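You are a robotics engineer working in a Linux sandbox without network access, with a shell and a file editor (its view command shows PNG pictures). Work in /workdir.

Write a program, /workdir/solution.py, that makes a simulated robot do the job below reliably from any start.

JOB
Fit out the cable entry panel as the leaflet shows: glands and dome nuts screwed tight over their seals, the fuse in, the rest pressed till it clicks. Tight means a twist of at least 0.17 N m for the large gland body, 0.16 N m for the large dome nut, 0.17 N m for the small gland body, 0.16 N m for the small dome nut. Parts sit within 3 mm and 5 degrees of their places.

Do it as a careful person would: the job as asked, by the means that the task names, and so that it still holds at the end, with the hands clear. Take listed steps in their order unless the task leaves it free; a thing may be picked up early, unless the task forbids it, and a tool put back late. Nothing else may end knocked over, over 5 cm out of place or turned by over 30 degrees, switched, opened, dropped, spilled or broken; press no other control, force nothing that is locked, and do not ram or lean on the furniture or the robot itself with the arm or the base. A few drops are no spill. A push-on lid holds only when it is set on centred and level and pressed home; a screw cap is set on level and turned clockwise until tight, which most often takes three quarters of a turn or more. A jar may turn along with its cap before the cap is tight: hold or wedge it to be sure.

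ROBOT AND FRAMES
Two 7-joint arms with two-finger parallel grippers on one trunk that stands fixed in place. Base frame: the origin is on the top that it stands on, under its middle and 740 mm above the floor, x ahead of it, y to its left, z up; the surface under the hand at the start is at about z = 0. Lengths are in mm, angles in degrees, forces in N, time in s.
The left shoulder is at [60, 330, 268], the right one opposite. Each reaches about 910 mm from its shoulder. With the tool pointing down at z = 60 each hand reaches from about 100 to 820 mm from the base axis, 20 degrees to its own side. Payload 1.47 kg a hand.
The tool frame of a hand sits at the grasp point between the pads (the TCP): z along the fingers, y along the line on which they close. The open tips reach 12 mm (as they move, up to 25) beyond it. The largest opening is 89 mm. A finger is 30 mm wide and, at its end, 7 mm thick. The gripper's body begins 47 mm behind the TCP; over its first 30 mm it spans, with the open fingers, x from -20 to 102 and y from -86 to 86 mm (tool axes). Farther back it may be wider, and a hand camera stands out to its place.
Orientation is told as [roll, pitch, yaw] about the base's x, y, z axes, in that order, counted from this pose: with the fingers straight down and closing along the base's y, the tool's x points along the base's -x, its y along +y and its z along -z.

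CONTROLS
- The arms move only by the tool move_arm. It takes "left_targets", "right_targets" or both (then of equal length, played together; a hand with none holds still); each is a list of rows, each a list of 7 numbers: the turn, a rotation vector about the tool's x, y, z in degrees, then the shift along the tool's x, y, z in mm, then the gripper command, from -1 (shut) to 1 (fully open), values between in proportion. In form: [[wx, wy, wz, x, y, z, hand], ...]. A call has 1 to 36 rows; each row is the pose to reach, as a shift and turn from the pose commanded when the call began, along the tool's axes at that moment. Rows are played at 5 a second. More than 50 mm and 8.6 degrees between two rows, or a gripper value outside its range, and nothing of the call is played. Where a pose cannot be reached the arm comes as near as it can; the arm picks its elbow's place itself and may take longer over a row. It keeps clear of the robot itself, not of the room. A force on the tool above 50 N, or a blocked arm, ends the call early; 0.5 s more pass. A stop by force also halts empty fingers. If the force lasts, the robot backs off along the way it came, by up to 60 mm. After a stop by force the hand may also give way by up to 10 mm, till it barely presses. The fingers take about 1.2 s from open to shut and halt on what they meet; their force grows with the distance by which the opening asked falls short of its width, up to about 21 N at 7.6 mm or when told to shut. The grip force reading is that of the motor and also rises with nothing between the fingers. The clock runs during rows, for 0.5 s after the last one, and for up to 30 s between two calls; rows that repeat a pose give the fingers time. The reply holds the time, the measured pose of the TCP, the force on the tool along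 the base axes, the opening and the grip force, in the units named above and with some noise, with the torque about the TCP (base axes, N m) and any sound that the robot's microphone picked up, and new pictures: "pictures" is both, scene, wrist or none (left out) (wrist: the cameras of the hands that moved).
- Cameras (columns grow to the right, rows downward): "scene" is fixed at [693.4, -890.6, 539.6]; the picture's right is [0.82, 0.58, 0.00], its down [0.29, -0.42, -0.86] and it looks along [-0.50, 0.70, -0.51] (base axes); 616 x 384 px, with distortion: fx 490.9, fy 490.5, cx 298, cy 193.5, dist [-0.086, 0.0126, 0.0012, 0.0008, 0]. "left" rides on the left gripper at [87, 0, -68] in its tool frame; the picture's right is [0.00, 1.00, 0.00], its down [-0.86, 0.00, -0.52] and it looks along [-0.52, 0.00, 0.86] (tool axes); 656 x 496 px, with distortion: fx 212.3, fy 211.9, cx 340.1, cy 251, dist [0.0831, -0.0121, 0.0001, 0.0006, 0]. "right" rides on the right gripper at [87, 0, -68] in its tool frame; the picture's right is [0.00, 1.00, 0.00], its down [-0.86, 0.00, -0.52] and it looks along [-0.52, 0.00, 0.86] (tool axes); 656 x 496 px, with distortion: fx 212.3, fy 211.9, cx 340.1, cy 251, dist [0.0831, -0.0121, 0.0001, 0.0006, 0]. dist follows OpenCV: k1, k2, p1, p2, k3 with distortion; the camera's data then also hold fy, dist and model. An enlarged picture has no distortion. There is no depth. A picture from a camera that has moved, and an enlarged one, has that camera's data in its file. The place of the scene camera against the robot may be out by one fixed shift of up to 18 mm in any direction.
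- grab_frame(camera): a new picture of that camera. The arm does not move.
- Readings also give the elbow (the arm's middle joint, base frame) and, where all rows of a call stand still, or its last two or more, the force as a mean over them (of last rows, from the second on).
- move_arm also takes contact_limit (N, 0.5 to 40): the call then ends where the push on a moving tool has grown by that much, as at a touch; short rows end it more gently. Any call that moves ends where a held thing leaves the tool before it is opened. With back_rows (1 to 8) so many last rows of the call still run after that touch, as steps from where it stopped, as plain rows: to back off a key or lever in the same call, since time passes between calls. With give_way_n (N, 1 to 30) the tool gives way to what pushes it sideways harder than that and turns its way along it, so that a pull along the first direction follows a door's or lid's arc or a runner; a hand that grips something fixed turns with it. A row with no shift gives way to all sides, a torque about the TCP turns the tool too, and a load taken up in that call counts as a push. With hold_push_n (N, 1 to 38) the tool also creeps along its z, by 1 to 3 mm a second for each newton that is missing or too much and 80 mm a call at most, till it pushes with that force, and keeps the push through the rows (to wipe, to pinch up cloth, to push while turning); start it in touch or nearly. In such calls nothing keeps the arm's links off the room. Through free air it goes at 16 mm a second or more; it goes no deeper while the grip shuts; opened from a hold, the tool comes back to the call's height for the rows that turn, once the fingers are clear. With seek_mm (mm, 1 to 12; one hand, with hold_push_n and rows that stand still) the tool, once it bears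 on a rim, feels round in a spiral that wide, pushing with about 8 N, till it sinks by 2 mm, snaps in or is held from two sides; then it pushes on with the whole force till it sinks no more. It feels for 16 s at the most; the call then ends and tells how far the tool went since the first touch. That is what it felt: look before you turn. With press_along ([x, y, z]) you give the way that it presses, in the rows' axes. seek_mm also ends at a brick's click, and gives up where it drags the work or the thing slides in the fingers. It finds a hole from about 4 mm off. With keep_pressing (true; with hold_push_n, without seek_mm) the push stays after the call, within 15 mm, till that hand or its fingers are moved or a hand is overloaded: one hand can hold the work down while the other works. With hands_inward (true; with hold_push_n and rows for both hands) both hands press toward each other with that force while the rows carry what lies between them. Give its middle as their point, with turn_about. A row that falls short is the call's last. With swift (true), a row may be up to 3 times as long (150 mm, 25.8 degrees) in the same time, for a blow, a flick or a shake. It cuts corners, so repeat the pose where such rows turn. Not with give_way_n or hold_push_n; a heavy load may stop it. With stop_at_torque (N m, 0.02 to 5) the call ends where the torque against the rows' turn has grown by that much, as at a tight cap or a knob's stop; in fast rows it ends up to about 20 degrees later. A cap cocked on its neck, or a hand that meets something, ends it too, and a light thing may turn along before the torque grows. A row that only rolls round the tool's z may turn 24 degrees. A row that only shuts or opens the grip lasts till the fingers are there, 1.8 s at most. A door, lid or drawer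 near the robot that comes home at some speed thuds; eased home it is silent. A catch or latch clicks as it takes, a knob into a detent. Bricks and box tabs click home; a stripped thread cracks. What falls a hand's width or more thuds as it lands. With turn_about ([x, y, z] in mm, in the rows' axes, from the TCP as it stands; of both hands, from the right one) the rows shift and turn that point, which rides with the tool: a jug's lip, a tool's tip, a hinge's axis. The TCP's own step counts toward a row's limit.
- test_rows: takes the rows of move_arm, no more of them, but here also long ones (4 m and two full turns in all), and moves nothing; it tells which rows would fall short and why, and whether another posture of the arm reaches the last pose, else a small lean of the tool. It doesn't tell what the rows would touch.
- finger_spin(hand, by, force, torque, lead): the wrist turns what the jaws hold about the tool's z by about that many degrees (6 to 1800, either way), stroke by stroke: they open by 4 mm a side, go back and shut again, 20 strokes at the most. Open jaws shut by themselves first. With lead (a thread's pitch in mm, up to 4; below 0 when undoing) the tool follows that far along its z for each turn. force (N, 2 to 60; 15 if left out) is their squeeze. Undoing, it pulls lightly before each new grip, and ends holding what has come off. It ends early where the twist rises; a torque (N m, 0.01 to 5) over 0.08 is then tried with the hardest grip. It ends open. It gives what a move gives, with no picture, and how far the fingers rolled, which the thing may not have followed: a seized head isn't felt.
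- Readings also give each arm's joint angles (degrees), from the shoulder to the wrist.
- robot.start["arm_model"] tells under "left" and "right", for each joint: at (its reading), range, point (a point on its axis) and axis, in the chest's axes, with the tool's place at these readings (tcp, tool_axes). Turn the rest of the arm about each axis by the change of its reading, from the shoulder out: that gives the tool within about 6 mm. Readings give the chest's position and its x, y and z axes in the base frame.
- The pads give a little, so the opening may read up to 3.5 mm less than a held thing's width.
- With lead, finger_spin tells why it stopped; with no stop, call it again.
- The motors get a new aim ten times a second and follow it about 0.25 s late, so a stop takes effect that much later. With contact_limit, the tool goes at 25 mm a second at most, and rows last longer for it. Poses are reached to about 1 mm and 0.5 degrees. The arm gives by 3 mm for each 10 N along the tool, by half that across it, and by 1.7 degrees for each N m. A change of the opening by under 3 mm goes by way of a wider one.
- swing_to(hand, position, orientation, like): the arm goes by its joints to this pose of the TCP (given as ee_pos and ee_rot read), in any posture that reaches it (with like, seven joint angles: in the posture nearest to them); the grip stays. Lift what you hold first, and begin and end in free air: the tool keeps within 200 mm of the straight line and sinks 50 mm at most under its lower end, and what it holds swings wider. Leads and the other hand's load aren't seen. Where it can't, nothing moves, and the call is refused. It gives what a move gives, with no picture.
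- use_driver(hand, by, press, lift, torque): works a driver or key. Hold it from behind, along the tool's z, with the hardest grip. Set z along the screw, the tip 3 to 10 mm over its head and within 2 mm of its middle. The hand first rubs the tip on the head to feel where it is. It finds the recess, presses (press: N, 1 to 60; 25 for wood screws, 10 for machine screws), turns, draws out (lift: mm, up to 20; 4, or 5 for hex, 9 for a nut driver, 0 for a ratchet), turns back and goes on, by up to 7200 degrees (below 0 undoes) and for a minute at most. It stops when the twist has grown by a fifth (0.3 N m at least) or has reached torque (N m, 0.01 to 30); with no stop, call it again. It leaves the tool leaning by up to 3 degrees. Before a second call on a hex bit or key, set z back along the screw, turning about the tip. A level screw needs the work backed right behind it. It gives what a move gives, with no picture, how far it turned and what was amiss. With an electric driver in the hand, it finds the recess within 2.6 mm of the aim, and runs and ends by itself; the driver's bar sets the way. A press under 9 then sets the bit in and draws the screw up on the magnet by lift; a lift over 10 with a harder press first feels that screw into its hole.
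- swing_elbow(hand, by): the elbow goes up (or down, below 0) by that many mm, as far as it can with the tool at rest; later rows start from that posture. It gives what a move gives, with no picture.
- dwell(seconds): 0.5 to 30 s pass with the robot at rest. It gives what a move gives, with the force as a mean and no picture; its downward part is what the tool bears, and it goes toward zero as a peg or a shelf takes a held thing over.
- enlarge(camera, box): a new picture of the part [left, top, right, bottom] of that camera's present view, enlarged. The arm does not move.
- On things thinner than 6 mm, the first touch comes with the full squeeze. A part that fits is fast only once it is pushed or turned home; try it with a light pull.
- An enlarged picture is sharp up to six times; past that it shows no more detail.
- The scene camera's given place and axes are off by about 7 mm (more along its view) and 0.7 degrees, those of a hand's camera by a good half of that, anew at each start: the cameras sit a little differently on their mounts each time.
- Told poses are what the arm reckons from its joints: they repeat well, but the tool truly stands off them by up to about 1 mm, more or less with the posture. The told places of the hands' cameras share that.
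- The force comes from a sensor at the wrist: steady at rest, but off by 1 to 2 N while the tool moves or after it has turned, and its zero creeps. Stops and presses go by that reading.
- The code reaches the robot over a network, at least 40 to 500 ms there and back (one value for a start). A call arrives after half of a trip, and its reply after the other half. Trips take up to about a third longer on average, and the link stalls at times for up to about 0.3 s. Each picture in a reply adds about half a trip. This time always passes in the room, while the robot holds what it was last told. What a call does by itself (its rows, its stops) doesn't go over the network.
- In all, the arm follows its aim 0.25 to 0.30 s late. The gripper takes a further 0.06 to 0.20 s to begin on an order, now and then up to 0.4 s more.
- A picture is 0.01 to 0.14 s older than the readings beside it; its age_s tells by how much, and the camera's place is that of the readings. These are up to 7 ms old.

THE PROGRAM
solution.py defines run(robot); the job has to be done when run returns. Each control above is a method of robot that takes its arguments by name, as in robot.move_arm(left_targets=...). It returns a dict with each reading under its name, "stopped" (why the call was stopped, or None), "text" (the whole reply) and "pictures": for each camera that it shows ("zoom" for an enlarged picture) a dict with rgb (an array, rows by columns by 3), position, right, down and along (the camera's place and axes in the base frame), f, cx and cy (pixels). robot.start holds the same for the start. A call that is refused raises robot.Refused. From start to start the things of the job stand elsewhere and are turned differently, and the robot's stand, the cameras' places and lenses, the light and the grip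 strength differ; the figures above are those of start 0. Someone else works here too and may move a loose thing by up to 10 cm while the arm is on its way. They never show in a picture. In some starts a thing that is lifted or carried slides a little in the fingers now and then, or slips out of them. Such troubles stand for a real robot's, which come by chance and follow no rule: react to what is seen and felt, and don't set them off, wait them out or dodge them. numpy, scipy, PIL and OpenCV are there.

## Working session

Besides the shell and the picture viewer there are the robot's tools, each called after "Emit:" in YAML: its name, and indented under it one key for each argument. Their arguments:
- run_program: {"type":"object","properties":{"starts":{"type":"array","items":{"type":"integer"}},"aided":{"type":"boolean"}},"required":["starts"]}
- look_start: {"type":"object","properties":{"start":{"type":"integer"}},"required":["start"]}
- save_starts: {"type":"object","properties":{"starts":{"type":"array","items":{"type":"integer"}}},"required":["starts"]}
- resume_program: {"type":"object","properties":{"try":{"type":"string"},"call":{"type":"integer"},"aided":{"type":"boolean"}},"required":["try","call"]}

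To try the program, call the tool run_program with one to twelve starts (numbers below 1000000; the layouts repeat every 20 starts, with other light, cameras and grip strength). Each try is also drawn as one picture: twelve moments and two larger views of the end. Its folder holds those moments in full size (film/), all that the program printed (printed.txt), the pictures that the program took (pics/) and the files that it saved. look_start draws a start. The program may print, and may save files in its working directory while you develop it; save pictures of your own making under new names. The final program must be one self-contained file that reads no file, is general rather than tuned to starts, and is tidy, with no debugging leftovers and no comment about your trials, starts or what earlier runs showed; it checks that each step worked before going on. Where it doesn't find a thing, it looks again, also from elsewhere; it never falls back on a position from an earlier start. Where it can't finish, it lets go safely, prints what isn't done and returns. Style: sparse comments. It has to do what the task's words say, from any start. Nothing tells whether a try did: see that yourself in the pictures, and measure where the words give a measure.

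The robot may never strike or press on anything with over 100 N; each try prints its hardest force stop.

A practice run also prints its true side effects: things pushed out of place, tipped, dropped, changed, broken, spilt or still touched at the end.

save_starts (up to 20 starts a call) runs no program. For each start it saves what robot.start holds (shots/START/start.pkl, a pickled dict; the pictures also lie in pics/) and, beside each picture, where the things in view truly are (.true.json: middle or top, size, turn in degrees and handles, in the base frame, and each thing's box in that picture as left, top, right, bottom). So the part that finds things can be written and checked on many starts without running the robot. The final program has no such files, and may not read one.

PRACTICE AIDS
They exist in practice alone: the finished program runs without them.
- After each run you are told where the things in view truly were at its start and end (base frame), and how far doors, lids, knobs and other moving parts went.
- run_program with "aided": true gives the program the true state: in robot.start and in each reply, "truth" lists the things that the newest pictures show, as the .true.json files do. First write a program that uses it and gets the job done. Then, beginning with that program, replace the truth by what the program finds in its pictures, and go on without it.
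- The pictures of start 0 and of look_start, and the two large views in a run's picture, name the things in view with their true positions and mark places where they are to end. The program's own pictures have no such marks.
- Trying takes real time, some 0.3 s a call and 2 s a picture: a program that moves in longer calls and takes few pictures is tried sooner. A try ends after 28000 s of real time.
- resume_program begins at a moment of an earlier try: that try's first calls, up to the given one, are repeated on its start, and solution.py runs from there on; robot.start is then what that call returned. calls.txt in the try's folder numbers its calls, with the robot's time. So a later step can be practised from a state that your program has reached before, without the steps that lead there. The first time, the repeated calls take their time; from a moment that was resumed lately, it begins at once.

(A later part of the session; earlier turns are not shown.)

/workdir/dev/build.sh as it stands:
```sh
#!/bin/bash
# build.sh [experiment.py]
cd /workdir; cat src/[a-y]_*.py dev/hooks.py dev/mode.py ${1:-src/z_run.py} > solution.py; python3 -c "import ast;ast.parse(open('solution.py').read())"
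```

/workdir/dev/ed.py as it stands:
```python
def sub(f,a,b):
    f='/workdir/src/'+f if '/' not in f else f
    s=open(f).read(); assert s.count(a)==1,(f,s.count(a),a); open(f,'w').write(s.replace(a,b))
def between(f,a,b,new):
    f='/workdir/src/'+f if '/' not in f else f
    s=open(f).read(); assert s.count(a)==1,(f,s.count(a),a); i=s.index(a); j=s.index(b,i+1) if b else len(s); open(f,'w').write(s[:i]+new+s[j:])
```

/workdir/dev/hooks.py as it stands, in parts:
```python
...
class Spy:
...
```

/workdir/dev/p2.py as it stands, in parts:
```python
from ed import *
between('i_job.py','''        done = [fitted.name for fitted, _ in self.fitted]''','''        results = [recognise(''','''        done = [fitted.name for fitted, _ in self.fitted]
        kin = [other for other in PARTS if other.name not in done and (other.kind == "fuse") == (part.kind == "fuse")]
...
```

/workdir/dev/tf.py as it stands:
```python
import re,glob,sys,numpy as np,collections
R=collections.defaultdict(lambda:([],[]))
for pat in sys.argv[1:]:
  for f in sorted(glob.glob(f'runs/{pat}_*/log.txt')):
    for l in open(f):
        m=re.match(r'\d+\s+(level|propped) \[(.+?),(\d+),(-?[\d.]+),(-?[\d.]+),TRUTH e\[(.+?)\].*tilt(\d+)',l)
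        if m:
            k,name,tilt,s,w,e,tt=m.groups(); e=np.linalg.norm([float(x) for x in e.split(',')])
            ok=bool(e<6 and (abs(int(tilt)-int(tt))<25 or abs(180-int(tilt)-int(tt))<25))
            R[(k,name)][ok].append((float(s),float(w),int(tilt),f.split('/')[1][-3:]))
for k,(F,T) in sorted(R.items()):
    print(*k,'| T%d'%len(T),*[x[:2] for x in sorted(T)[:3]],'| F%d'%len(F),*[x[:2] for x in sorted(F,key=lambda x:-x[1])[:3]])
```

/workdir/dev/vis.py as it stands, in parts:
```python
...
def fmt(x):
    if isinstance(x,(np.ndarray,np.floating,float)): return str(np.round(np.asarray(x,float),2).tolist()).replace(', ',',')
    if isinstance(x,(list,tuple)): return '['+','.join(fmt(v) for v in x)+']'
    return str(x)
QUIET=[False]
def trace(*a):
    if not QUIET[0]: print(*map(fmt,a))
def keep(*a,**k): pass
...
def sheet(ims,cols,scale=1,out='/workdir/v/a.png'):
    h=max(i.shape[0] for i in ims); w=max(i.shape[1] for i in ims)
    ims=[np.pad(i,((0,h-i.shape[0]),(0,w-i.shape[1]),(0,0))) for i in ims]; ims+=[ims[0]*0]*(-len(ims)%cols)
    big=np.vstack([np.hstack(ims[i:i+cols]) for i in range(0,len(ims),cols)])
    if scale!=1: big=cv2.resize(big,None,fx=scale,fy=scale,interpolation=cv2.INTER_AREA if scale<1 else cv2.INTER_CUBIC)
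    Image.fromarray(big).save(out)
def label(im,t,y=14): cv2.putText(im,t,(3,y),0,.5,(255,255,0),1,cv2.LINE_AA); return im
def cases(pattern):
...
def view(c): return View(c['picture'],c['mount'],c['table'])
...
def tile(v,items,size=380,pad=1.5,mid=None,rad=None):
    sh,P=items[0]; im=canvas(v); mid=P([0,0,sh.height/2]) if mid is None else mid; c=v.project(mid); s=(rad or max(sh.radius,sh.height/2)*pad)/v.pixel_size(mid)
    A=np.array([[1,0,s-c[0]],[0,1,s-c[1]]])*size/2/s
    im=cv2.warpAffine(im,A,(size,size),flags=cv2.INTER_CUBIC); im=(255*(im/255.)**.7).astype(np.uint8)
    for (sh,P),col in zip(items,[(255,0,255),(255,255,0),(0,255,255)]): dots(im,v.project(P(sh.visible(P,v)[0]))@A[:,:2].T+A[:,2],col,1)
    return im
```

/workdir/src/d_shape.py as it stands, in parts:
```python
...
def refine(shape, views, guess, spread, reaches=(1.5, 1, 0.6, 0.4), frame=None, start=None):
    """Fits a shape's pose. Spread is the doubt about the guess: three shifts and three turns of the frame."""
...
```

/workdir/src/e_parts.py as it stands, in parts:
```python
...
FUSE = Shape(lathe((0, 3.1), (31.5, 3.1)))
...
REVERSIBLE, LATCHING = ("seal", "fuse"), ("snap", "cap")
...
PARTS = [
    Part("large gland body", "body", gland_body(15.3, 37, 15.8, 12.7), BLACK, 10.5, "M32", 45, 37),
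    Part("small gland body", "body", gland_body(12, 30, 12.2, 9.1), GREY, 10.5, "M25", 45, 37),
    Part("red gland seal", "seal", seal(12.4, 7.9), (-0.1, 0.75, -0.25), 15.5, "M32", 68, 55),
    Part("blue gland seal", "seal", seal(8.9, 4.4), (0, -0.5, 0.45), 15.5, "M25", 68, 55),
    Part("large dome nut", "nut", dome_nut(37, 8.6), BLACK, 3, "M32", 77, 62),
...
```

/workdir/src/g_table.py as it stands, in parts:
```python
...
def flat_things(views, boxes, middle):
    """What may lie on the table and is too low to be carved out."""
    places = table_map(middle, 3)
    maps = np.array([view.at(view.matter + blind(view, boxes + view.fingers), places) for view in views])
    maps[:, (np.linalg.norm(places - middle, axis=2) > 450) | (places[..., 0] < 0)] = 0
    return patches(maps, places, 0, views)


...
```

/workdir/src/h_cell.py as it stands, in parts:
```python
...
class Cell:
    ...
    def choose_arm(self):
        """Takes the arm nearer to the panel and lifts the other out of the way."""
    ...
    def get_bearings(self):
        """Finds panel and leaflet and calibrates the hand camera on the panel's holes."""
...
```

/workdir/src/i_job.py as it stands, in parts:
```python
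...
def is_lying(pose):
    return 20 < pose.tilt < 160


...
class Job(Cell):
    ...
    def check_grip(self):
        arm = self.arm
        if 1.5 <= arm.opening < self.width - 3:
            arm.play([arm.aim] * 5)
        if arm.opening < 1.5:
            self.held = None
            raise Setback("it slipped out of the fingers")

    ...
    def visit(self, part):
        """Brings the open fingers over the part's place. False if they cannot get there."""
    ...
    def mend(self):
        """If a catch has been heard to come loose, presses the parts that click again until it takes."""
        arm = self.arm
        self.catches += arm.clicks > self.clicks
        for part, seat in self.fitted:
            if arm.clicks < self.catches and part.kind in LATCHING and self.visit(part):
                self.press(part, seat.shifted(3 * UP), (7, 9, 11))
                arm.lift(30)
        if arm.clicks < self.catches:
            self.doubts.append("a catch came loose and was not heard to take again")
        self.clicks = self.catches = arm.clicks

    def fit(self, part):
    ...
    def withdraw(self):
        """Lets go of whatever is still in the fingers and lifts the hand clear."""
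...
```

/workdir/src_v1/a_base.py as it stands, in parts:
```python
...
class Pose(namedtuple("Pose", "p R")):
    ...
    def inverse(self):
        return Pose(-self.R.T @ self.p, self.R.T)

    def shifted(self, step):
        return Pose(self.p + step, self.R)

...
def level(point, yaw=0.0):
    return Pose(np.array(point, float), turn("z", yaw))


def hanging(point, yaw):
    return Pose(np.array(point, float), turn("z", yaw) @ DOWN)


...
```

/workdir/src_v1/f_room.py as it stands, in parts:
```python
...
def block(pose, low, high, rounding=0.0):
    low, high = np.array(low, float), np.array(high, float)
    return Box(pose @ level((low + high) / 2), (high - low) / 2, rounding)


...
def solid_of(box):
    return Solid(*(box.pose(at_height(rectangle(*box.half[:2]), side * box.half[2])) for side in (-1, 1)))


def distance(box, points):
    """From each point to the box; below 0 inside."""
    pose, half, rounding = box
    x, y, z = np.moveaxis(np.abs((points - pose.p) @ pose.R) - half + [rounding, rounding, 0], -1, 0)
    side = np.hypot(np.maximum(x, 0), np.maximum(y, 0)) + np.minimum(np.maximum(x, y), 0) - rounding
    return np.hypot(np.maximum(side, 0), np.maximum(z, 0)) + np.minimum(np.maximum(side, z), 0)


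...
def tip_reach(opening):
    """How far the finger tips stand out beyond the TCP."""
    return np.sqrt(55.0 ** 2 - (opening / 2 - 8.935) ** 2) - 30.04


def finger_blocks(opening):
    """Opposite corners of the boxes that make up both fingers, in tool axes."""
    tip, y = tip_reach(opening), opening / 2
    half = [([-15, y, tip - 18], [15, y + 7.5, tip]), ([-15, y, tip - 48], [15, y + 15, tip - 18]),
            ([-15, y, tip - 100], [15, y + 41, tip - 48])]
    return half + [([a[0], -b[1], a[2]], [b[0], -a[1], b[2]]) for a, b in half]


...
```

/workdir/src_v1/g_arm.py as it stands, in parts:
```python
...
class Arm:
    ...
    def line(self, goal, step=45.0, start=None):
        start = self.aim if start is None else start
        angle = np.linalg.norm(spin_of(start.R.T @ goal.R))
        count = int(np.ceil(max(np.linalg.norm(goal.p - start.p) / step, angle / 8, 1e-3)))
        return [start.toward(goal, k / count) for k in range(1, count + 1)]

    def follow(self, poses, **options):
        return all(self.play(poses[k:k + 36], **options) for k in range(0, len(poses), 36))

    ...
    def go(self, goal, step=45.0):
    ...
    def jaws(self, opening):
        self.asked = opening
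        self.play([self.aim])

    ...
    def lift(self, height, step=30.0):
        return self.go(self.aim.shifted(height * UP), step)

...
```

```bash
cd /workdir/dev; python3 - <<'E'
from ed import *
sub('g_table.py','''    maps[:, (np.linalg.norm(places - middle, axis=2) > 450) | (places[..., 0] < 0)] = 0
''','''    maps[:, (np.linalg.norm(places - middle, axis=2) > 450) | (places[..., 0] < 0)] = 0
    maps[:, np.any([distance(box, places) < -3 for box in boxes], axis=0)] = 0
''')
E
cat > x9.py <<'E'

def print(*a):
    if str(a[0]).startswith(('FAIL','[')): builtins.print(*a)
def run(robot):
    robot = Spy(robot); job = Job(robot); job.choose_arm(); job.get_bearings(); keep('setup', job); arm = job.arm
    rng = np.random.default_rng(int(abs(arm.mount[0]) * 1e5))
    todo = {"fuse", "fuse holder", "green indicator"}
    carry, survey = job.carry, job.survey
    def bad_carry(part, poses):
        if part.name not in todo: return carry(part, poses)
        todo.discard(part.name)
        arm.lift(rng.uniform(16, 30)); arm.go(arm.aim.shifted(np.r_[rng.normal(0, 7, 2), 0])); arm.jaws(job.width + 14); arm.lift(30); arm.jaws(0); trace('FORCED', part.name)
        job.check_grip()
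    def seen_survey(poses):
        n = DEV['n']; out = survey(poses)
        t = DEV['truth'][job.part.name]; trace('NOW', job.part.name, t['centre'], t['tilt'], 'rack', job.rack and job.rack.inverse()(t['centre']).round(), 'seen' if DEV.get('seen', {}).get(job.part.name, 0) > n else 'unseen')
        return out
    job.carry, job.survey = bad_carry, seen_survey
    def pop(name):
        part, seat = next(i for i in job.fitted if i[0].name == name); pops = arm.pops
        job.visit(part); arm.go(hanging(np.r_[seat.p[:2], 48 + tip_reach(job.width + 11)], arm.aim.yaw), 10); home = arm.aim
        for limit in (3, 5, 8):
            if arm.pops == pops:
                arm.follow(arm.line(home @ level([0, 10, 0]), 0.7), contact_limit=limit); arm.go(home)
        arm.lift(45); trace('POPPED', name, arm.pops - pops)
    failed = set()
    for part in PARTS[6:]:
        if part.hole in failed: continue
        t0 = DEV['t']; forced = part.name in todo
        try:
            if part.name == 'white grommet': pop(['green indicator', 'mains inlet'][rng.integers(2)])
            if part.name == ['fuse', 'fuse cap'][int(abs(arm.mount[1]) * 1e5) % 2]: pop('fuse holder')
        except StopIteration: pass
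        try: job.fit(part); trace('RESULT ok', part.name, forced, round(DEV['t'] - t0), arm.snaps, arm.pops)
        except (Trouble, Setback, robot.Refused) as e:
            trace('RESULT FAIL', part.name, forced, e); failed.add(part.hole); print('FAIL', part.name, e)
            job.withdraw()
    job.withdraw(); print(job.doubts)
E
cd ..; dev/build.sh dev/x9.py
```

```text
(no output)
```

Emit:
run_program:
  starts: [341,342,343,344,345,346]
  aided: true

```text
start 341: the program ran to its end; ended at 1336 s after 819 calls; force stops 0; side effects: none; picture: runs/034_start341/film.png
truly, at the start (base frame, mm): red gland seal middle [474.0, 366.0, 11.0], turned -161.0 degrees; blue gland seal middle [515.0, 409.0, 11.0], turned -131.0 degrees; fuse middle [239.0, -48.0, 20.0], turned -126.0 degrees; large gland body middle [389.0, 447.0, 16.0], turned -116.0 degrees; large dome nut middle [440.0, 196.0, 11.0], turned -76.0 degrees; small gland body middle [433.0, 508.0, 16.0], turned -105.0 degrees; small dome nut middle [447.0, 304.0, 11.0], turned -108.0 degrees; mains inlet middle [51.0, 79.0, 14.0], turned -128.0 degrees; green indicator middle [216.0, -81.0, 22.0], turned -126.0 degrees; white grommet middle [118.0, -87.0, 9.0], turned -117.0 degrees; fuse holder middle [263.0, -16.0, 20.0], turned -126.0 degrees; fuse cap middle [136.0, -17.0, 7.0], turned -109.0 degrees; leaflet middle [553.0, -17.0, 133.0], turned -130.0 degrees; parts block middle [239.0, -48.0, 8.0], turned -126.0 degrees
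truly, at the end (base frame, mm): red gland seal middle [474.0, 366.0, 11.0], turned -161.0 degrees; blue gland seal middle [515.0, 409.0, 11.0], turned -131.0 degrees; fuse middle [249.0, 192.0, 50.0], turned -113.0 degrees; large gland body middle [389.0, 447.0, 16.0], turned -116.0 degrees; large dome nut middle [440.0, 196.0, 11.0], turned -76.0 degrees; small gland body middle [433.0, 508.0, 16.0], turned -105.0 degrees; small dome nut middle [447.0, 304.0, 11.0], turned -108.0 degrees; mains inlet middle [246.0, 119.0, 43.0], turned -135.0 degrees; green indicator middle [284.0, 157.0, 43.0], turned -97.0 degrees; white grommet middle [209.0, 156.0, 47.0], turned -107.0 degrees; fuse holder middle [249.0, 192.0, 41.0], turned -100.0 degrees; fuse cap middle [249.0, 192.0, 63.0], turned -69.0 degrees; parts block middle [239.0, -47.0, 8.0], turned -126.0 degrees; leaflet middle [553.0, -17.0, 133.0], turned -130.0 degrees
[]

start 342: the program ran to its end; ended at 1373 s after 802 calls; force stops 0; side effects: none; picture: runs/034_start342/film.png
truly, at the start (base frame, mm): red gland seal middle [156.0, 31.0, 11.0], turned -75.0 degrees; blue gland seal middle [112.0, 103.0, 11.0], turned -58.0 degrees; fuse middle [507.0, -163.0, 20.0], turned -62.0 degrees; large gland body middle [140.0, -93.0, 16.0], turned -73.0 degrees; large dome nut middle [320.0, 87.0, 11.0], turned 7.0 degrees; small gland body middle [79.0, -54.0, 16.0], turned -43.0 degrees; small dome nut middle [84.0, 47.0, 11.0], turned -1.0 degrees; mains inlet middle [477.0, -320.0, 14.0], turned -10.0 degrees; green indicator middle [526.0, -198.0, 22.0], turned -62.0 degrees; white grommet middle [404.0, -364.0, 9.0], turned -63.0 degrees; fuse holder middle [488.0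, -127.0, 20.0], turned -62.0 degrees; fuse cap middle [468.0, -402.0, 7.0], turned -80.0 degrees; parts block middle [507.0, -163.0, 8.0], turned -62.0 degrees; leaflet middle [521.0, 99.0, 133.0], turned -47.0 degrees
truly, at the end (base frame, mm): red gland seal middle [156.0, 31.0, 11.0], turned -75.0 degrees; blue gland seal middle [112.0, 103.0, 11.0], turned -58.0 degrees; fuse middle [338.0, -211.0, 50.0], turned -45.0 degrees; large gland body middle [140.0, -93.0, 16.0], turned -73.0 degrees; large dome nut middle [320.0, 87.0, 11.0], turned 7.0 degrees; small gland body middle [79.0, -54.0, 16.0], turned -43.0 degrees; small dome nut middle [84.0, 47.0, 11.0], turned -1.0 degrees; mains inlet middle [412.0, -214.0, 43.0], turned -45.0 degrees; green indicator middle [373.0, -175.0, 43.0], turned -23.0 degrees; white grommet middle [375.0, -250.0, 47.0], turned -77.0 degrees; fuse holder middle [338.0, -211.0, 41.0], turned -63.0 degrees; fuse cap middle [338.0, -211.0, 63.0], turned -42.0 degrees; parts block middle [511.0, -165.0, 8.0], turned -62.0 degrees; leaflet middle [521.0, 99.0, 133.0], turned -47.0 degrees
[]

start 343: the program ran to its end; ended at 1203 s after 778 calls; force stops 0; side effects: none; picture: runs/034_start343/film.png
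truly, at the start (base frame, mm): blue gland seal middle [184.0, 57.0, 11.0], turned -58.0 degrees; fuse middle [579.0, -336.0, 20.0], turned -33.0 degrees; large gland body middle [95.0, -70.0, 16.0], turned -24.0 degrees; large dome nut middle [231.0, -9.0, 11.0], turned -48.0 degrees; small gland body middle [29.0, -124.0, 16.0], turned -14.0 degrees; small dome nut middle [274.0, 93.0, 11.0], turned 12.0 degrees; mains inlet middle [340.0, -431.0, 14.0], turned -44.0 degrees; green indicator middle [613.0, -358.0, 22.0], turned -33.0 degrees; white grommet middle [530.0, -380.0, 9.0], turned -60.0 degrees; fuse holder middle [546.0, -314.0, 20.0], turned -33.0 degrees; fuse cap middle [435.0, -356.0, 7.0], turned -23.0 degrees; leaflet middle [505.0, -44.0, 133.0], turned -42.0 degrees; parts block middle [579.0, -336.0, 8.0], turned -33.0 degrees
truly, at the end (base frame, mm): blue gland seal middle [184.0, 57.0, 11.0], turned -58.0 degrees; fuse middle [303.0, -246.0, 50.0], turned 34.0 degrees; large gland body middle [95.0, -70.0, 16.0], turned -24.0 degrees; large dome nut middle [231.0, -9.0, 11.0], turned -48.0 degrees; small gland body middle [29.0, -124.0, 16.0], turned -14.0 degrees; small dome nut middle [274.0, 93.0, 11.0], turned 12.0 degrees; mains inlet middle [376.0, -249.0, 43.0], turned -45.0 degrees; green indicator middle [338.0, -211.0, 43.0], turned -7.0 degrees; white grommet middle [339.0, -286.0, 47.0], turned -20.0 degrees; fuse holder middle [303.0, -246.0, 41.0], turned 39.0 degrees; fuse cap middle [303.0, -246.0, 63.0], turned -4.0 degrees; leaflet middle [505.0, -44.0, 133.0], turned -42.0 degrees; parts block middle [589.0, -342.0, 8.0], turned -33.0 degrees
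[]

start 344: the program ran to its end; ended at 854 s after 537 calls; force stops 0; side effects: none; picture: runs/034_start344/film.png
truly, at the start (base frame, mm): red gland seal middle [124.0, -61.0, 11.0], turned -48.0 degrees; blue gland seal middle [79.0, 60.0, 11.0], turned -17.0 degrees; fuse middle [475.0, -161.0, 20.0], turned -42.0 degrees; large gland body middle [276.0, 0.0, 16.0], turned 1.0 degrees; large dome nut middle [235.0, 121.0, 11.0], turned -15.0 degrees; small gland body middle [116.0, 23.0, 16.0], turned -18.0 degrees; small dome nut middle [277.0, 192.0, 11.0], turned -26.0 degrees; mains inlet middle [461.0, -306.0, 14.0], turned 15.0 degrees; green indicator middle [504.0, -188.0, 22.0], turned -42.0 degrees; white grommet middle [469.0, -379.0, 9.0], turned -48.0 degrees; fuse holder middle [445.0, -135.0, 20.0], turned -42.0 degrees; fuse cap middle [397.0, -303.0, 7.0], turned -51.0 degrees; leaflet middle [591.0, 34.0, 133.0], turned -33.0 degrees; parts block middle [475.0, -161.0, 8.0], turned -42.0 degrees
truly, at the end (base frame, mm): red gland seal middle [124.0, -61.0, 11.0], turned -48.0 degrees; blue gland seal middle [79.0, 60.0, 11.0], turned -17.0 degrees; fuse middle [302.0, -176.0, 50.0], turned -13.0 degrees; large gland body middle [276.0, 0.0, 16.0], turned 1.0 degrees; large dome nut middle [235.0, 121.0, 11.0], turned -15.0 degrees; small gland body middle [116.0, 23.0, 16.0], turned -18.0 degrees; small dome nut middle [277.0, 192.0, 11.0], turned -26.0 degrees; mains inlet middle [376.0, -178.0, 43.0], turned -45.0 degrees; green indicator middle [338.0, -140.0, 43.0], turned 13.0 degrees; white grommet middle [339.0, -215.0, 47.0], turned -10.0 degrees; fuse holder middle [303.0, -175.0, 41.0],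 turned -45.0 degrees; fuse cap middle [303.0, -175.0, 63.0], turned -19.0 degrees; parts block middle [475.0, -161.0, 8.0], turned -42.0 degrees; leaflet middle [591.0, 34.0, 133.0], turned -33.0 degrees
['a catch came loose and was not heard to take again']

start 345: the program ran to its end; ended at 2346 s after 1316 calls; force stops 0; side effects: none; picture: runs/034_start345/film.png
truly, at the start (base frame, mm): red gland seal middle [459.0, 378.0, 11.0], turned -120.0 degrees; blue gland seal middle [567.0, 365.0, 11.0], turned -111.0 degrees; large gland body middle [375.0, 466.0, 16.0], turned -118.0 degrees; large dome nut middle [436.0, 223.0, 11.0], turned -95.0 degrees; small gland body middle [447.0, 515.0, 16.0], turned -104.0 degrees; small dome nut middle [596.0, 292.0, 11.0], turned -128.0 degrees; mains inlet middle [150.0, 170.0, 14.0], turned -129.0 degrees; green indicator middle [149.0, -108.0, 22.0], turned -162.0 degrees; white grommet middle [110.0, -6.0, 9.0], turned -118.0 degrees; fuse holder middle [225.0, -83.0, 20.0], turned -162.0 degrees; leaflet middle [548.0, 17.0, 133.0], turned -144.0 degrees; parts block middle [187.0, -96.0, 8.0], turned -162.0 degrees
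truly, at the end (base frame, mm): red gland seal middle [459.0, 378.0, 11.0], turned -120.0 degrees; blue gland seal middle [567.0, 365.0, 11.0], turned -111.0 degrees; fuse middle [305.0, 575.0, 3.0], turned -147.0 degrees; large gland body middle [375.0, 466.0, 16.0], turned -118.0 degrees; large dome nut middle [436.0, 223.0, 11.0], turned -95.0 degrees; small gland body middle [447.0, 515.0, 16.0], turned -104.0 degrees; small dome nut middle [596.0, 292.0, 11.0], turned -128.0 degrees; mains inlet middle [246.0, 119.0, 43.0], turned -135.0 degrees; green indicator middle [284.0, 157.0, 43.0], turned -143.0 degrees; white grommet middle [209.0, 156.0, 47.0], turned -151.0 degrees; fuse holder middle [248.0, 192.0, 42.0], turned -112.0 degrees; fuse cap middle [137.0, 46.0, 7.0], turned -163.0 degrees; parts block middle [187.0, -96.0, 8.0], turned -162.0 degrees; leaflet middle [548.0, 17.0, 133.0], turned -144.0 degrees
FAIL fuse the fuse was not found within reach
[]

start 346: the program ran to its end; ended at 1222 s after 815 calls; force stops 0; side effects: none; picture: runs/034_start346/film.png
truly, at the start (base frame, mm): red gland seal middle [175.0, 38.0, 11.0], turned -77.0 degrees; blue gland seal middle [54.0, -48.0, 11.0], turned -14.0 degrees; fuse middle [601.0, -195.0, 20.0], turned -74.0 degrees; large gland body middle [53.0, -131.0, 16.0], turned -31.0 degrees; large dome nut middle [249.0, -17.0, 11.0], turned 5.0 degrees; small gland body middle [121.0, -57.0, 16.0], turned -37.0 degrees; small dome nut middle [120.0, 106.0, 11.0], turned -2.0 degrees; mains inlet middle [446.0, -345.0, 14.0], turned -42.0 degrees; green indicator middle [612.0, -234.0, 22.0], turned -74.0 degrees; white grommet middle [530.0, -364.0, 9.0], turned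 -28.0 degrees; fuse holder middle [590.0, -157.0, 20.0], turned -74.0 degrees; fuse cap middle [455.0, -239.0, 7.0], turned -18.0 degrees; leaflet middle [421.0, 73.0, 133.0], turned -32.0 degrees; parts block middle [601.0, -195.0, 8.0], turned -74.0 degrees
truly, at the end (base frame, mm): red gland seal middle [175.0, 38.0, 11.0], turned -77.0 degrees; blue gland seal middle [54.0, -48.0, 11.0], turned -14.0 degrees; fuse middle [303.0, -246.0, 50.0], turned -75.0 degrees; large gland body middle [53.0, -131.0, 16.0], turned -31.0 degrees; large dome nut middle [249.0, -17.0, 11.0], turned 5.0 degrees; small gland body middle [121.0, -57.0, 16.0], turned -37.0 degrees; small dome nut middle [120.0, 106.0, 11.0], turned -2.0 degrees; mains inlet middle [376.0, -249.0, 43.0], turned -45.0 degrees; green indicator middle [338.0, -211.0, 43.0], turned -85.0 degrees; white grommet middle [339.0, -286.0, 47.0], turned -19.0 degrees; fuse holder middle [303.0, -246.0, 41.0], turned 135.0 degrees; fuse cap middle [303.0, -246.0, 63.0], turned -14.0 degrees; leaflet middle [421.0, 73.0, 133.0], turned -32.0 degrees; parts block middle [601.0, -195.0, 8.0], turned -74.0 degrees
['a catch came loose and was not heard to take again']
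```

```bash
cd /workdir; for s in 341 342 343 344 345 346; do echo "--- $s"; grep -E "NOW|POPPED|RESULT|pressed|SETBACK" runs/034_start$s/log.txt | grep -v "slipped" | cut -c1-110 | awk '{k=$2" "$3" "$4} k!=p||$2!="NOW"{print} {p=k}' | sed 's/RESULT //' | tr '\n' ';' | cut -c1-1700; echo; done
```

```text
--- 341
86 NOW green indicator [219.0,-90.0,34.0] 0 rack [-46.0,-8.0,34.0] seen;134 SETBACK green indicator it is no longer where it was seen;156 NOW green indicator [219.0,-90.0,34.0] 0 rack [-46.0,-8.0,34.0] seen;366 ok green indicator True 321 1 0;415 ok mains inlet False 48 2 0;451 NOW fuse holder [262.0,-7.0,32.0] 0 rack [46.0,6.0,32.0] seen;729 ok fuse holder True 315 3 0;745 POPPED green indicator 1;780  pressed green indicator 7 5 1;784 ok white grommet False 55 5 1;821 NOW fuse [236.0,-38.0,32.0] 0 rack [7.0,7.0,32.0] seen;1038 SETBACK fuse the fingers did not close on it;1058 NOW fuse [236.0,-38.0,32.0] 0 rack [7.0,7.0,32.0] seen;1276 ok fuse True 492 5 1;1296 POPPED fuse holder 0;1329  pressed fuse cap 11 6 1;1335 ok fuse cap False 59 6 1;

--- 342
89 NOW green indicator [622.0,-113.0,11.0] 81 rack [-8.0,-125.0,11.0] seen;217 ok green indicator True 172 1 0;252 ok mains inlet False 35 2 0;291 NOW fuse holder [496.0,-137.0,32.0] 0 rack [28.0,-2.0,32.0] seen;600 ok fuse holder True 349 3 0;613 POPPED mains inlet 1;656  pressed green indicator 11 4 1;671  pressed mains inlet 9 5 1;675 ok white grommet False 75 5 1;715 NOW fuse [511.0,-158.0,32.0] 0 rack [2.0,-6.0,32.0] seen;971 SETBACK fuse the fingers did not close on it;990 NOW fuse [515.0,-161.0,32.0] 0 rack [3.0,-6.0,32.0] seen;1312 ok fuse True 636 5 1;1332 POPPED fuse holder 0;1365  pressed fuse cap 9 6 1;1371 ok fuse cap False 59 6 1;

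--- 343
80 NOW green indicator [612.0,-348.0,34.0] 0 rack [-35.0,-6.0,34.0] seen;290 ok green indicator True 249 1 0;323 ok mains inlet False 32 2 0;358 NOW fuse holder [552.0,-259.0,9.0] 80 rack [63.0,-47.0,9.0] seen;432 ok fuse holder True 109 3 0;452 POPPED green indicator 0;477 ok white grommet False 45 4 0;496 POPPED fuse holder 0;531 NOW fuse [583.0,-353.0,19.0] 90 rack [-14.0,12.0,19.0] seen;736 SETBACK fuse the fingers did not close on it;754 NOW fuse [595.0,-360.0,19.0] 90 rack [-15.0,13.0,19.0] seen;1016 SETBACK fuse it is no longer where it was seen;1035 NOW fuse [440.0,-401.0,3.0] 90 rack [93.0,131.0,3.0] seen;1058 SETBACK fuse the fingers did not close on it;1077 NOW fuse [442.0,-401.0,3.0] 90 rack [91.0,130.0,3.0] seen;1166 ok fuse True 689 4 0;1196  pressed fuse cap 9 5 0;1201 ok fuse cap False 35 5 0;

--- 344
87 NOW green indicator [566.0,-124.0,11.0] 81 rack [-42.0,-89.0,11.0] seen;169 ok green indicator True 126 1 0;204 ok mains inlet False 35 2 0;241 NOW fuse holder [449.0,-123.0,32.0] 0 rack [42.0,-11.0,32.0] seen;422 ok fuse holder True 218 3 0;442 POPPED green indicator 1;477  pressed green indicator 7 5 1;482 ok white grommet False 60 5 1;503 POPPED fuse holder 1;540 NOW fuse [481.0,-160.0,32.0] 0 rack [-5.0,-6.0,32.0] seen;755  pressed green indicator 11 6 2;774  pressed mains inlet 11 6 2;792  pressed fuse holder 11 6 2;811  pressed white grommet 11 6 2;815 ok fuse True 334 6 2;846  pressed fuse cap 9 7 2;852 ok fuse cap False 37 7 2;

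--- 345
96 NOW green indicator [159.0,-106.0,25.0] 63 rack [-32.0,-2.0,25.0] seen;359 ok green indicator True 310 1 0;442 ok mains inlet False 83 2 0;484 NOW fuse holder [213.0,-68.0,32.0] 0 rack [31.0,17.0,32.0] seen;873  pressed fuse holder 7 3 0;879 ok fuse holder True 437 3 0;908 POPPED mains inlet 0;916 SETBACK white grommet it is no longer where it was seen;938 NOW white grommet [86.0,-97.0,9.0] 0 rack [-96.0,30.0,9.0] seen;977 ok white grommet False 98 4 0;998 POPPED fuse holder 1;1040 NOW fuse [193.0,-83.0,19.0] 90 rack [9.0,9.0,19.0] seen;1292 SETBACK fuse the fingers did not close on it;1313 NOW fuse [193.0,-83.0,19.0] 90 rack [10.0,11.0,19.0] seen;1693 NOW fuse [338.0,31.0,3.0] 90 rack [183.0,74.0,3.0] seen;1850 NOW fuse [305.0,575.0,3.0] 90 rack [320.0,602.0,3.0] seen;2342 FAIL fuse True the fuse was not found within reach;

--- 346
80 NOW green indicator [603.0,-225.0,26.0] 81 rack [-31.0,7.0,26.0] seen;382 ok green indicator True 341 1 0;412 ok mains inlet False 30 2 0;447 NOW fuse holder [677.0,-168.0,9.0] 80 rack [7.0,-80.0,9.0] seen;542 SETBACK fuse holder it is no longer where it was seen;559 NOW fuse holder [326.0,-378.0,16.0] 180 rack [-105.0,313.0,16.0] seen;725 ok fuse holder True 314 3 0;744 POPPED green indicator 1;778  pressed green indicator 7 5 1;782 ok white grommet False 56 5 1;801 POPPED fuse holder 1;836 NOW fuse [608.0,-199.0,32.0] 0 rack [-5.0,-5.0,32.0] seen;1110  pressed fuse 7 6 2;1128  pressed green indicator 11 6 2;1147  pressed mains inlet 11 6 2;1163  pressed fuse holder 11 6 2;1180  pressed white grommet 11 6 2;1184 ok fuse True 403 6 2;1215  pressed fuse cap 11 7 2;1220 ok fuse cap False 36 7 2;
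```

```bash
cd /workdir; for s in 341 342 343 345; do echo "--- $s"; grep -B11 "SETBACK fuse the fingers did not" runs/034_start$s/log.txt | grep -vE "way to" | cut -c1-175 | head -24; done
```

```text
--- 341
1025    move 1  p[219.3,-94.6,140.5] e[-0.14,-0.01,-0.42] yaw110.7 F[0.4,-0.6,0.4] M-0.01 o16.0 q7 0.2  
1028    move 11  p[198.1,-79.0,82.8] e[-0.07,-0.15,-0.08] yaw54.5 F[0.2,-0.5,0.7] M0.00 o16.0 q7 -42.8  
1028  grip [<[198.17,-78.85,44.18] y54.5 t10.0>,54.49,6.2,16.2,-74.99] -54.18 [71.9,10.1,2.7,129.8,-11.3,47.0,-42.8]
1028  low 0.43 [-1.13,0.78,-2.49] TRUTH e[-35.74,-35.57,-15.62] foot16.0 yaw-143.0 eyaw-0.0 tilt0
1030    move 2  p[196.9,-77.9,74.7] e[-0.15,0.17,-0.18] yaw54.5 F[0.5,-0.8,0.5] M0.01 o16.0 q7 -42.3  
1033    move 12 {contact_limit:6} p[197.1,-77.6,44.4] e[0.08,0.44,0.25] yaw54.5 F[-0.1,0.1,0.0] M0.00 o16.0 q7 -40.9  
1034    move 1  p[197.1,-77.6,44.5] e[0.08,0.44,0.35] yaw54.5 F[0.1,0.0,0.1] M0.00 o0.0 q7 -40.9  
1035    move 1  p[197.1,-77.6,44.5] e[0.08,0.44,0.35] yaw54.5 F[0.0,-0.3,0.1] M0.00 o0.0 q7 -40.9  
1037    move 1  p[197.1,-77.6,44.4] e[0.08,0.44,0.25] yaw54.5 F[-0.1,0.1,0.0] M0.00 o16.0 q7 -40.9  
1038    move 3  p[197.3,-77.9,83.5] e[0.28,0.14,0.65] yaw54.5 F[0.4,0.2,-0.5] M0.01 o16.0 q7 -42.6  
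1038 SETBACK fuse the fingers did not close on it
--- 342
957    move 1  p[493.6,-112.6,140.7] e[-0.17,0.2,-0.24] yaw250.6 F[0.0,0.2,0.4] M0.00 o38.0 q7 -38.4  
960    move 9  p[472.1,-138.4,80.2] e[0.07,-0.06,0.51] yaw208.4 F[-0.4,0.7,0.8] M-0.03 o38.0 q7 0.9  
960  grip [<[472.03,-138.34,40.69] y-151.6 t15.0>,-151.6,31.5,37.5,-15.0] 3.46 [-7.7,5.9,31.4,144.6,-6.6,15.7,0.9]
960  low 0.76 [-0.1,-0.3,0.0] TRUTH e[-36.89,20.25,-16.79] foot16.0 yaw-54.0 eyaw-0.0 tilt0
961    move 2  p[471.4,-138.7,71.6] e[-0.52,-0.06,-0.09] yaw208.4 F[0.2,0.8,0.4] M-0.03 o38.0 q7 2.9  
965    move 12 {contact_limit:6} p[471.5,-137.9,41.3] e[-0.34,0.75,0.63] yaw208.4 F[-0.7,0.0,1.2] M0.01 o38.0 q7 10.7  
966    move 1  p[471.9,-138.6,41.1] e[0.06,0.05,0.43] yaw208.4 F[-0.5,-0.2,0.8] M0.01 o0.0 q7 10.6  
968    move 1  p[472.1,-138.6,41.1] e[0.26,0.05,0.43] yaw208.4 F[-0.3,-0.2,0.4] M0.00 o0.0 q7 10.6 stopped in row 1 (): the held thing left the tool; the commanded pose is now
969    move 1  p[472.1,-138.6,41.0] e[0.26,0.05,0.33] yaw208.4 F[-0.2,-0.1,0.2] M0.00 o38.0 q7 10.6  
971    move 3  p[472.4,-138.9,80.4] e[0.56,-0.25,0.73] yaw208.4 F[-0.1,-0.3,-0.1] M0.01 o38.0 q7 0.8  
971 SETBACK fuse the fingers did not close on it
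--- 343
724    move 1  p[558.6,-313.0,140.9] e[-0.13,0.02,-0.09] yaw181.8 F[0.0,0.1,0.0] M0.00 o41.1 q7 3.9  
727    move 10  p[532.1,-323.9,76.8] e[0.23,-0.06,-0.47] yaw236.8 F[0.2,-0.2,-0.2] M0.00 o41.7 q7 -50.3  
727  grip [<[531.87,-323.84,40.27] y-123.2 t0.0>,-123.15,31.5,41.5,0.0] 56.1 [-20.0,14.6,20.9,127.2,-7.9,39.5,-50.3]
727  low 0.89 [0.07,-0.34,-0.83] TRUTH e[-51.41,27.82,-3.99] foot15.0 yaw30.0 eyaw-0.0 tilt90
728    move 2  p[531.4,-324.2,69.2] e[-0.53,0.0,-0.07] yaw236.8 F[0.4,-0.3,0.2] M0.00 o41.1 q7 -49.9  
731    move 11 {contact_limit:6} p[532.1,-324.0,40.5] e[0.26,0.2,0.24] yaw236.8 F[-0.2,0.0,-0.2] M0.01 o41.1 q7 -48.1  
733    move 1  p[532.0,-324.0,40.6] e[0.16,0.2,0.34] yaw236.8 F[-0.4,-0.1,0.0] M0.00 o0.0 q7 -48.1  
734    move 1  p[532.1,-324.0,40.5] e[0.26,0.2,0.24] yaw236.8 F[-0.2,-0.2,0.1] M0.00 o0.0 q7 -48.1  
735    move 1  p[532.1,-323.8,40.2] e[0.26,0.4,-0.06] yaw236.8 F[-0.3,0.2,0.6] M0.00 o41.1 q7 -48.1  
736    move 3  p[532.0,-324.1,77.5] e[0.16,0.1,0.24] yaw236.8 F[-0.1,-0.2,-0.3] M0.00 o41.1 q7 -50.4  
736 SETBACK fuse the fingers did not close on it
--
1045    move 1  p[456.0,-403.5,124.2] e[0.29,-0.27,-0.64] yaw169.6 F[-2.7,0.9,1.2] M-0.04 o16.0 q7 -0.1  
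1048    move 15  p[439.2,-405.5,67.2] e[0.43,0.22,0.32] yaw80.0 F[-3.0,0.5,1.1] M-0.11 o16.0 q7 70.6  
1048  grip [<[438.77,-405.72,28.18] y80.2 t10.0>,80.23,6.2,16.2,-74.99] -88.47 [-10.2,2.2,-4.6,144.6,17.6,35.4,70.6]
1048  low 0.5 [0.58,0.39,0.1] TRUTH e[0.45,1.09,-1.22] foot-1.0 yaw-10.0 eyaw-0.0 tilt90
1050    move 2  p[439.0,-405.9,58.6] e[-0.51,-0.54,-0.28] yaw80.0 F[-3.3,0.6,1.1] M-0.12 o16.0 q7 69.8  
1053    move 12 {contact_limit:6} p[439.7,-405.8,28.4] e[0.27,-0.35,0.27] yaw80.0 F[0.2,-0.1,0.1] M0.00 o16.0 q7 66.5  
1054    move 1  p[441.9,-406.8,32.1] e[2.47,-1.35,3.97] yaw79.9 F[0.1,-0.6,6.9] M0.01 o0.0 q7 66.9  
1055    move 1  p[441.7,-406.7,32.1] e[2.27,-1.25,3.97] yaw79.9 F[0.1,-0.4,7.1] M0.00 o0.0 q7 66.9  
1057    move 1  p[441.7,-406.6,32.4] e[2.27,-1.15,4.27] yaw80.0 F[0.0,0.1,0.0] M0.00 o16.0 q7 67.0  
1058    move 3  p[439.2,-405.7,66.9] e[-0.23,-0.25,0.07] yaw79.9 F[0.1,0.1,0.0] M0.00 o16.0 q7 70.7  
1058 SETBACK fuse the fingers did not close on it
--- 345
1279    move 1  p[152.3,-121.2,140.7] e[0.24,-0.01,-0.34] yaw101.4 F[0.3,0.3,0.0] M-0.01 o41.5 q7 -1.1  
1281    move 4  p[141.1,-93.8,77.8] e[0.34,0.6,0.3] yaw108.6 F[0.3,0.3,-0.1] M-0.02 o41.5 q7 6.2  
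1281  grip [<[140.76,-94.4,40.5] y108.6 t0.0>,-251.39,31.5,41.5,0.0] 7.83 [88.9,7.2,-9.7,136.0,2.1,36.9,6.2]
1281  low 0.86 [-0.41,-0.1,-0.07] TRUTH e[-52.73,-10.49,-3.0] foot15.0 yaw25.0 eyaw-0.0 tilt90
1283    move 2  p[140.1,-94.0,69.7] e[-0.25,0.52,0.2] yaw108.6 F[0.3,0.6,-0.1] M-0.02 o41.5 q7 6.0  
1286    move 11 {contact_limit:6} p[140.7,-94.3,40.7] e[0.39,0.13,0.16] yaw108.6 F[0.1,0.0,0.0] M0.01 o41.5 q7 3.7  
1288    move 1  p[140.7,-94.3,40.8] e[0.39,0.13,0.26] yaw108.6 F[0.1,0.0,-0.1] M0.01 o0.0 q7 3.7  
1289    move 1  p[140.7,-94.3,40.9] e[0.39,0.13,0.36] yaw108.6 F[0.0,0.1,0.0] M0.00 o0.0 q7 3.7  
1291    move 1  p[140.7,-94.3,40.7] e[0.39,0.13,0.16] yaw108.6 F[0.1,0.1,0.1] M0.00 o41.2 q7 3.7  
1292    move 3  p[139.9,-94.5,77.9] e[-0.41,-0.07,0.36] yaw108.6 F[-0.3,-0.2,-0.2] M0.01 o41.2 q7 5.8  
1292 SETBACK fuse the fingers did not close on it
```

```bash
cd /workdir/dev; python3 - <<'E'
from ed import *
sub('i_job.py','self.catches += arm.clicks > self.clicks','self.catches += self.part.kind in LATCHING and arm.clicks > self.clicks')
E
cat > t53.py <<'E'
from vis import *
QUIET[0]=True
ims=[]
for pat in ('027_*','028_*','033_*','034_*'):
  C=cases(pat)
  for i,c in enumerate(C):
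    if c['tag']!='low' or c['name']!='fuse' or c['truth'] is None: continue
    P=Pose(*c['extra'])
    if not is_lying(P): continue
    j=i-1; V=[]
    while C[j]['tag']=='aslant' and len(V)<4: V.append(C[j]); j-=1
    if len(V)<4 and C[j]['tag']=='high': V.append(C[j])
    vs=[]
    for x in V:
        v=view(x); v.screens=[solid_of(block(x['hand'],*k)) for k in finger_blocks(x['opening'])]; vs.append(v)
    if not vs: continue
    e=np.linalg.norm(P([0,0,15.75])-c['truth']['centre'])
    sp=[1,1,0.3,0,0,0]
    P,s0=refine(FUSE,vs,P,[1,1,1,2,2,0])
    sl=[refine(FUSE,vs,P@level([0,0,d]),sp,(1,0.6,0.4))[1] for d in (-31.5,-16,16,31.5)]
    print(c['run'][-12:],int(c['t']),len(vs),'T' if e<6 else 'f',f'{s0:.2f}',fmt(sl))
    if pat=='034_*' and len(ims)<12: ims.append(label(tile(vs[0],[(FUSE,P)],250,rad=45),('T ' if e<6 else 'f ')+c['run'][-3:]))
sheet(ims,6)
E
python3 t53.py
```

```text
027_start181 1042 2 T 0.86 [0.09,0.37,0.38,0.13]
027_start183 827 2 T 0.60 [0.16,0.19,0.39,0.25]
027_start183 853 2 T 0.78 [0.12,0.32,0.3,0.1]
027_start184 971 2 T 0.72 [0.08,0.31,0.34,0.13]
027_start184 998 2 T 0.60 [0.09,0.25,0.23,0.11]
027_start191 1008 2 T 0.74 [0.1,0.32,0.31,0.17]
027_start191 1036 2 T 0.70 [0.1,0.28,0.27,0.11]
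028_start193 1024 2 T 0.81 [0.11,0.36,0.35,0.09]
028_start193 1051 2 T 0.78 [0.1,0.33,0.34,0.09]
028_start195 712 2 T 0.80 [0.17,0.39,0.4,0.17]
028_start195 768 2 T 0.80 [0.15,0.36,0.45,0.31]
028_start195 816 2 f 0.46 [0.24,0.37,0.25,0.08]
028_start195 856 2 T 0.60 [0.12,0.3,0.28,0.17]
028_start195 878 2 T 0.65 [0.15,0.32,0.29,0.16]
028_start197 827 2 f 0.41 [0.38,0.4,0.39,0.4]
028_start197 891 2 f 0.42 [0.41,0.43,0.23,0.05]
028_start198 1002 2 T 0.82 [0.09,0.36,0.35,0.17]
033_start331 836 2 T 0.68 [0.12,0.33,0.33,0.14]
033_start331 857 2 T 0.77 [0.13,0.33,0.37,0.15]
033_start332 898 2 T 0.64 [0.16,0.3,0.31,0.22]
033_start333 1142 4 f 0.42 [0.4,0.42,0.39,0.4]
033_start333 1894 4 f 0.42 [0.4,0.41,0.4,0.44]
033_start333 2449 4 f 0.40 [0.42,0.42,0.41,0.43]
033_start333 2677 4 f 0.32 [0.34,0.33,0.31,0.3]
033_start333 2737 4 f 0.42 [0.05,0.23,0.26,0.11]
033_start333 2920 4 f 0.40 [0.06,0.21,0.25,0.11]
033_start333 3238 4 f 0.37 [0.21,0.19,0.2,0.1]
033_start333 3398 4 f 0.38 [0.32,0.37,0.36,0.36]
033_start340 838 2 T 0.84 [0.1,0.39,0.4,0.13]
033_start340 864 2 T 0.79 [0.1,0.33,0.33,0.1]
034_start341 1028 2 f 0.47 [0.09,0.21,0.4,0.4]
034_start342 959 2 f 0.42 [0.13,0.32,0.41,0.4]
034_start343 726 2 f 0.47 [0.18,0.28,0.42,0.41]
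034_start343 979 4 f 0.61 [0.3,0.49,0.25,0.06]
034_start343 1016 2 f 0.75 [0.13,0.33,0.35,0.2]
034_start343 1048 2 T 0.78 [0.16,0.34,0.37,0.22]
034_start343 1091 2 T 0.78 [0.15,0.35,0.36,0.18]
034_start343 1114 2 T 0.78 [0.14,0.36,0.38,0.16]
034_start345 1281 2 f 0.47 [0.11,0.2,0.4,0.4]
034_start345 1663 4 T 0.73 [0.12,0.32,0.33,0.11]
034_start345 1763 2 T 0.87 [0.1,0.38,0.39,0.08]
```

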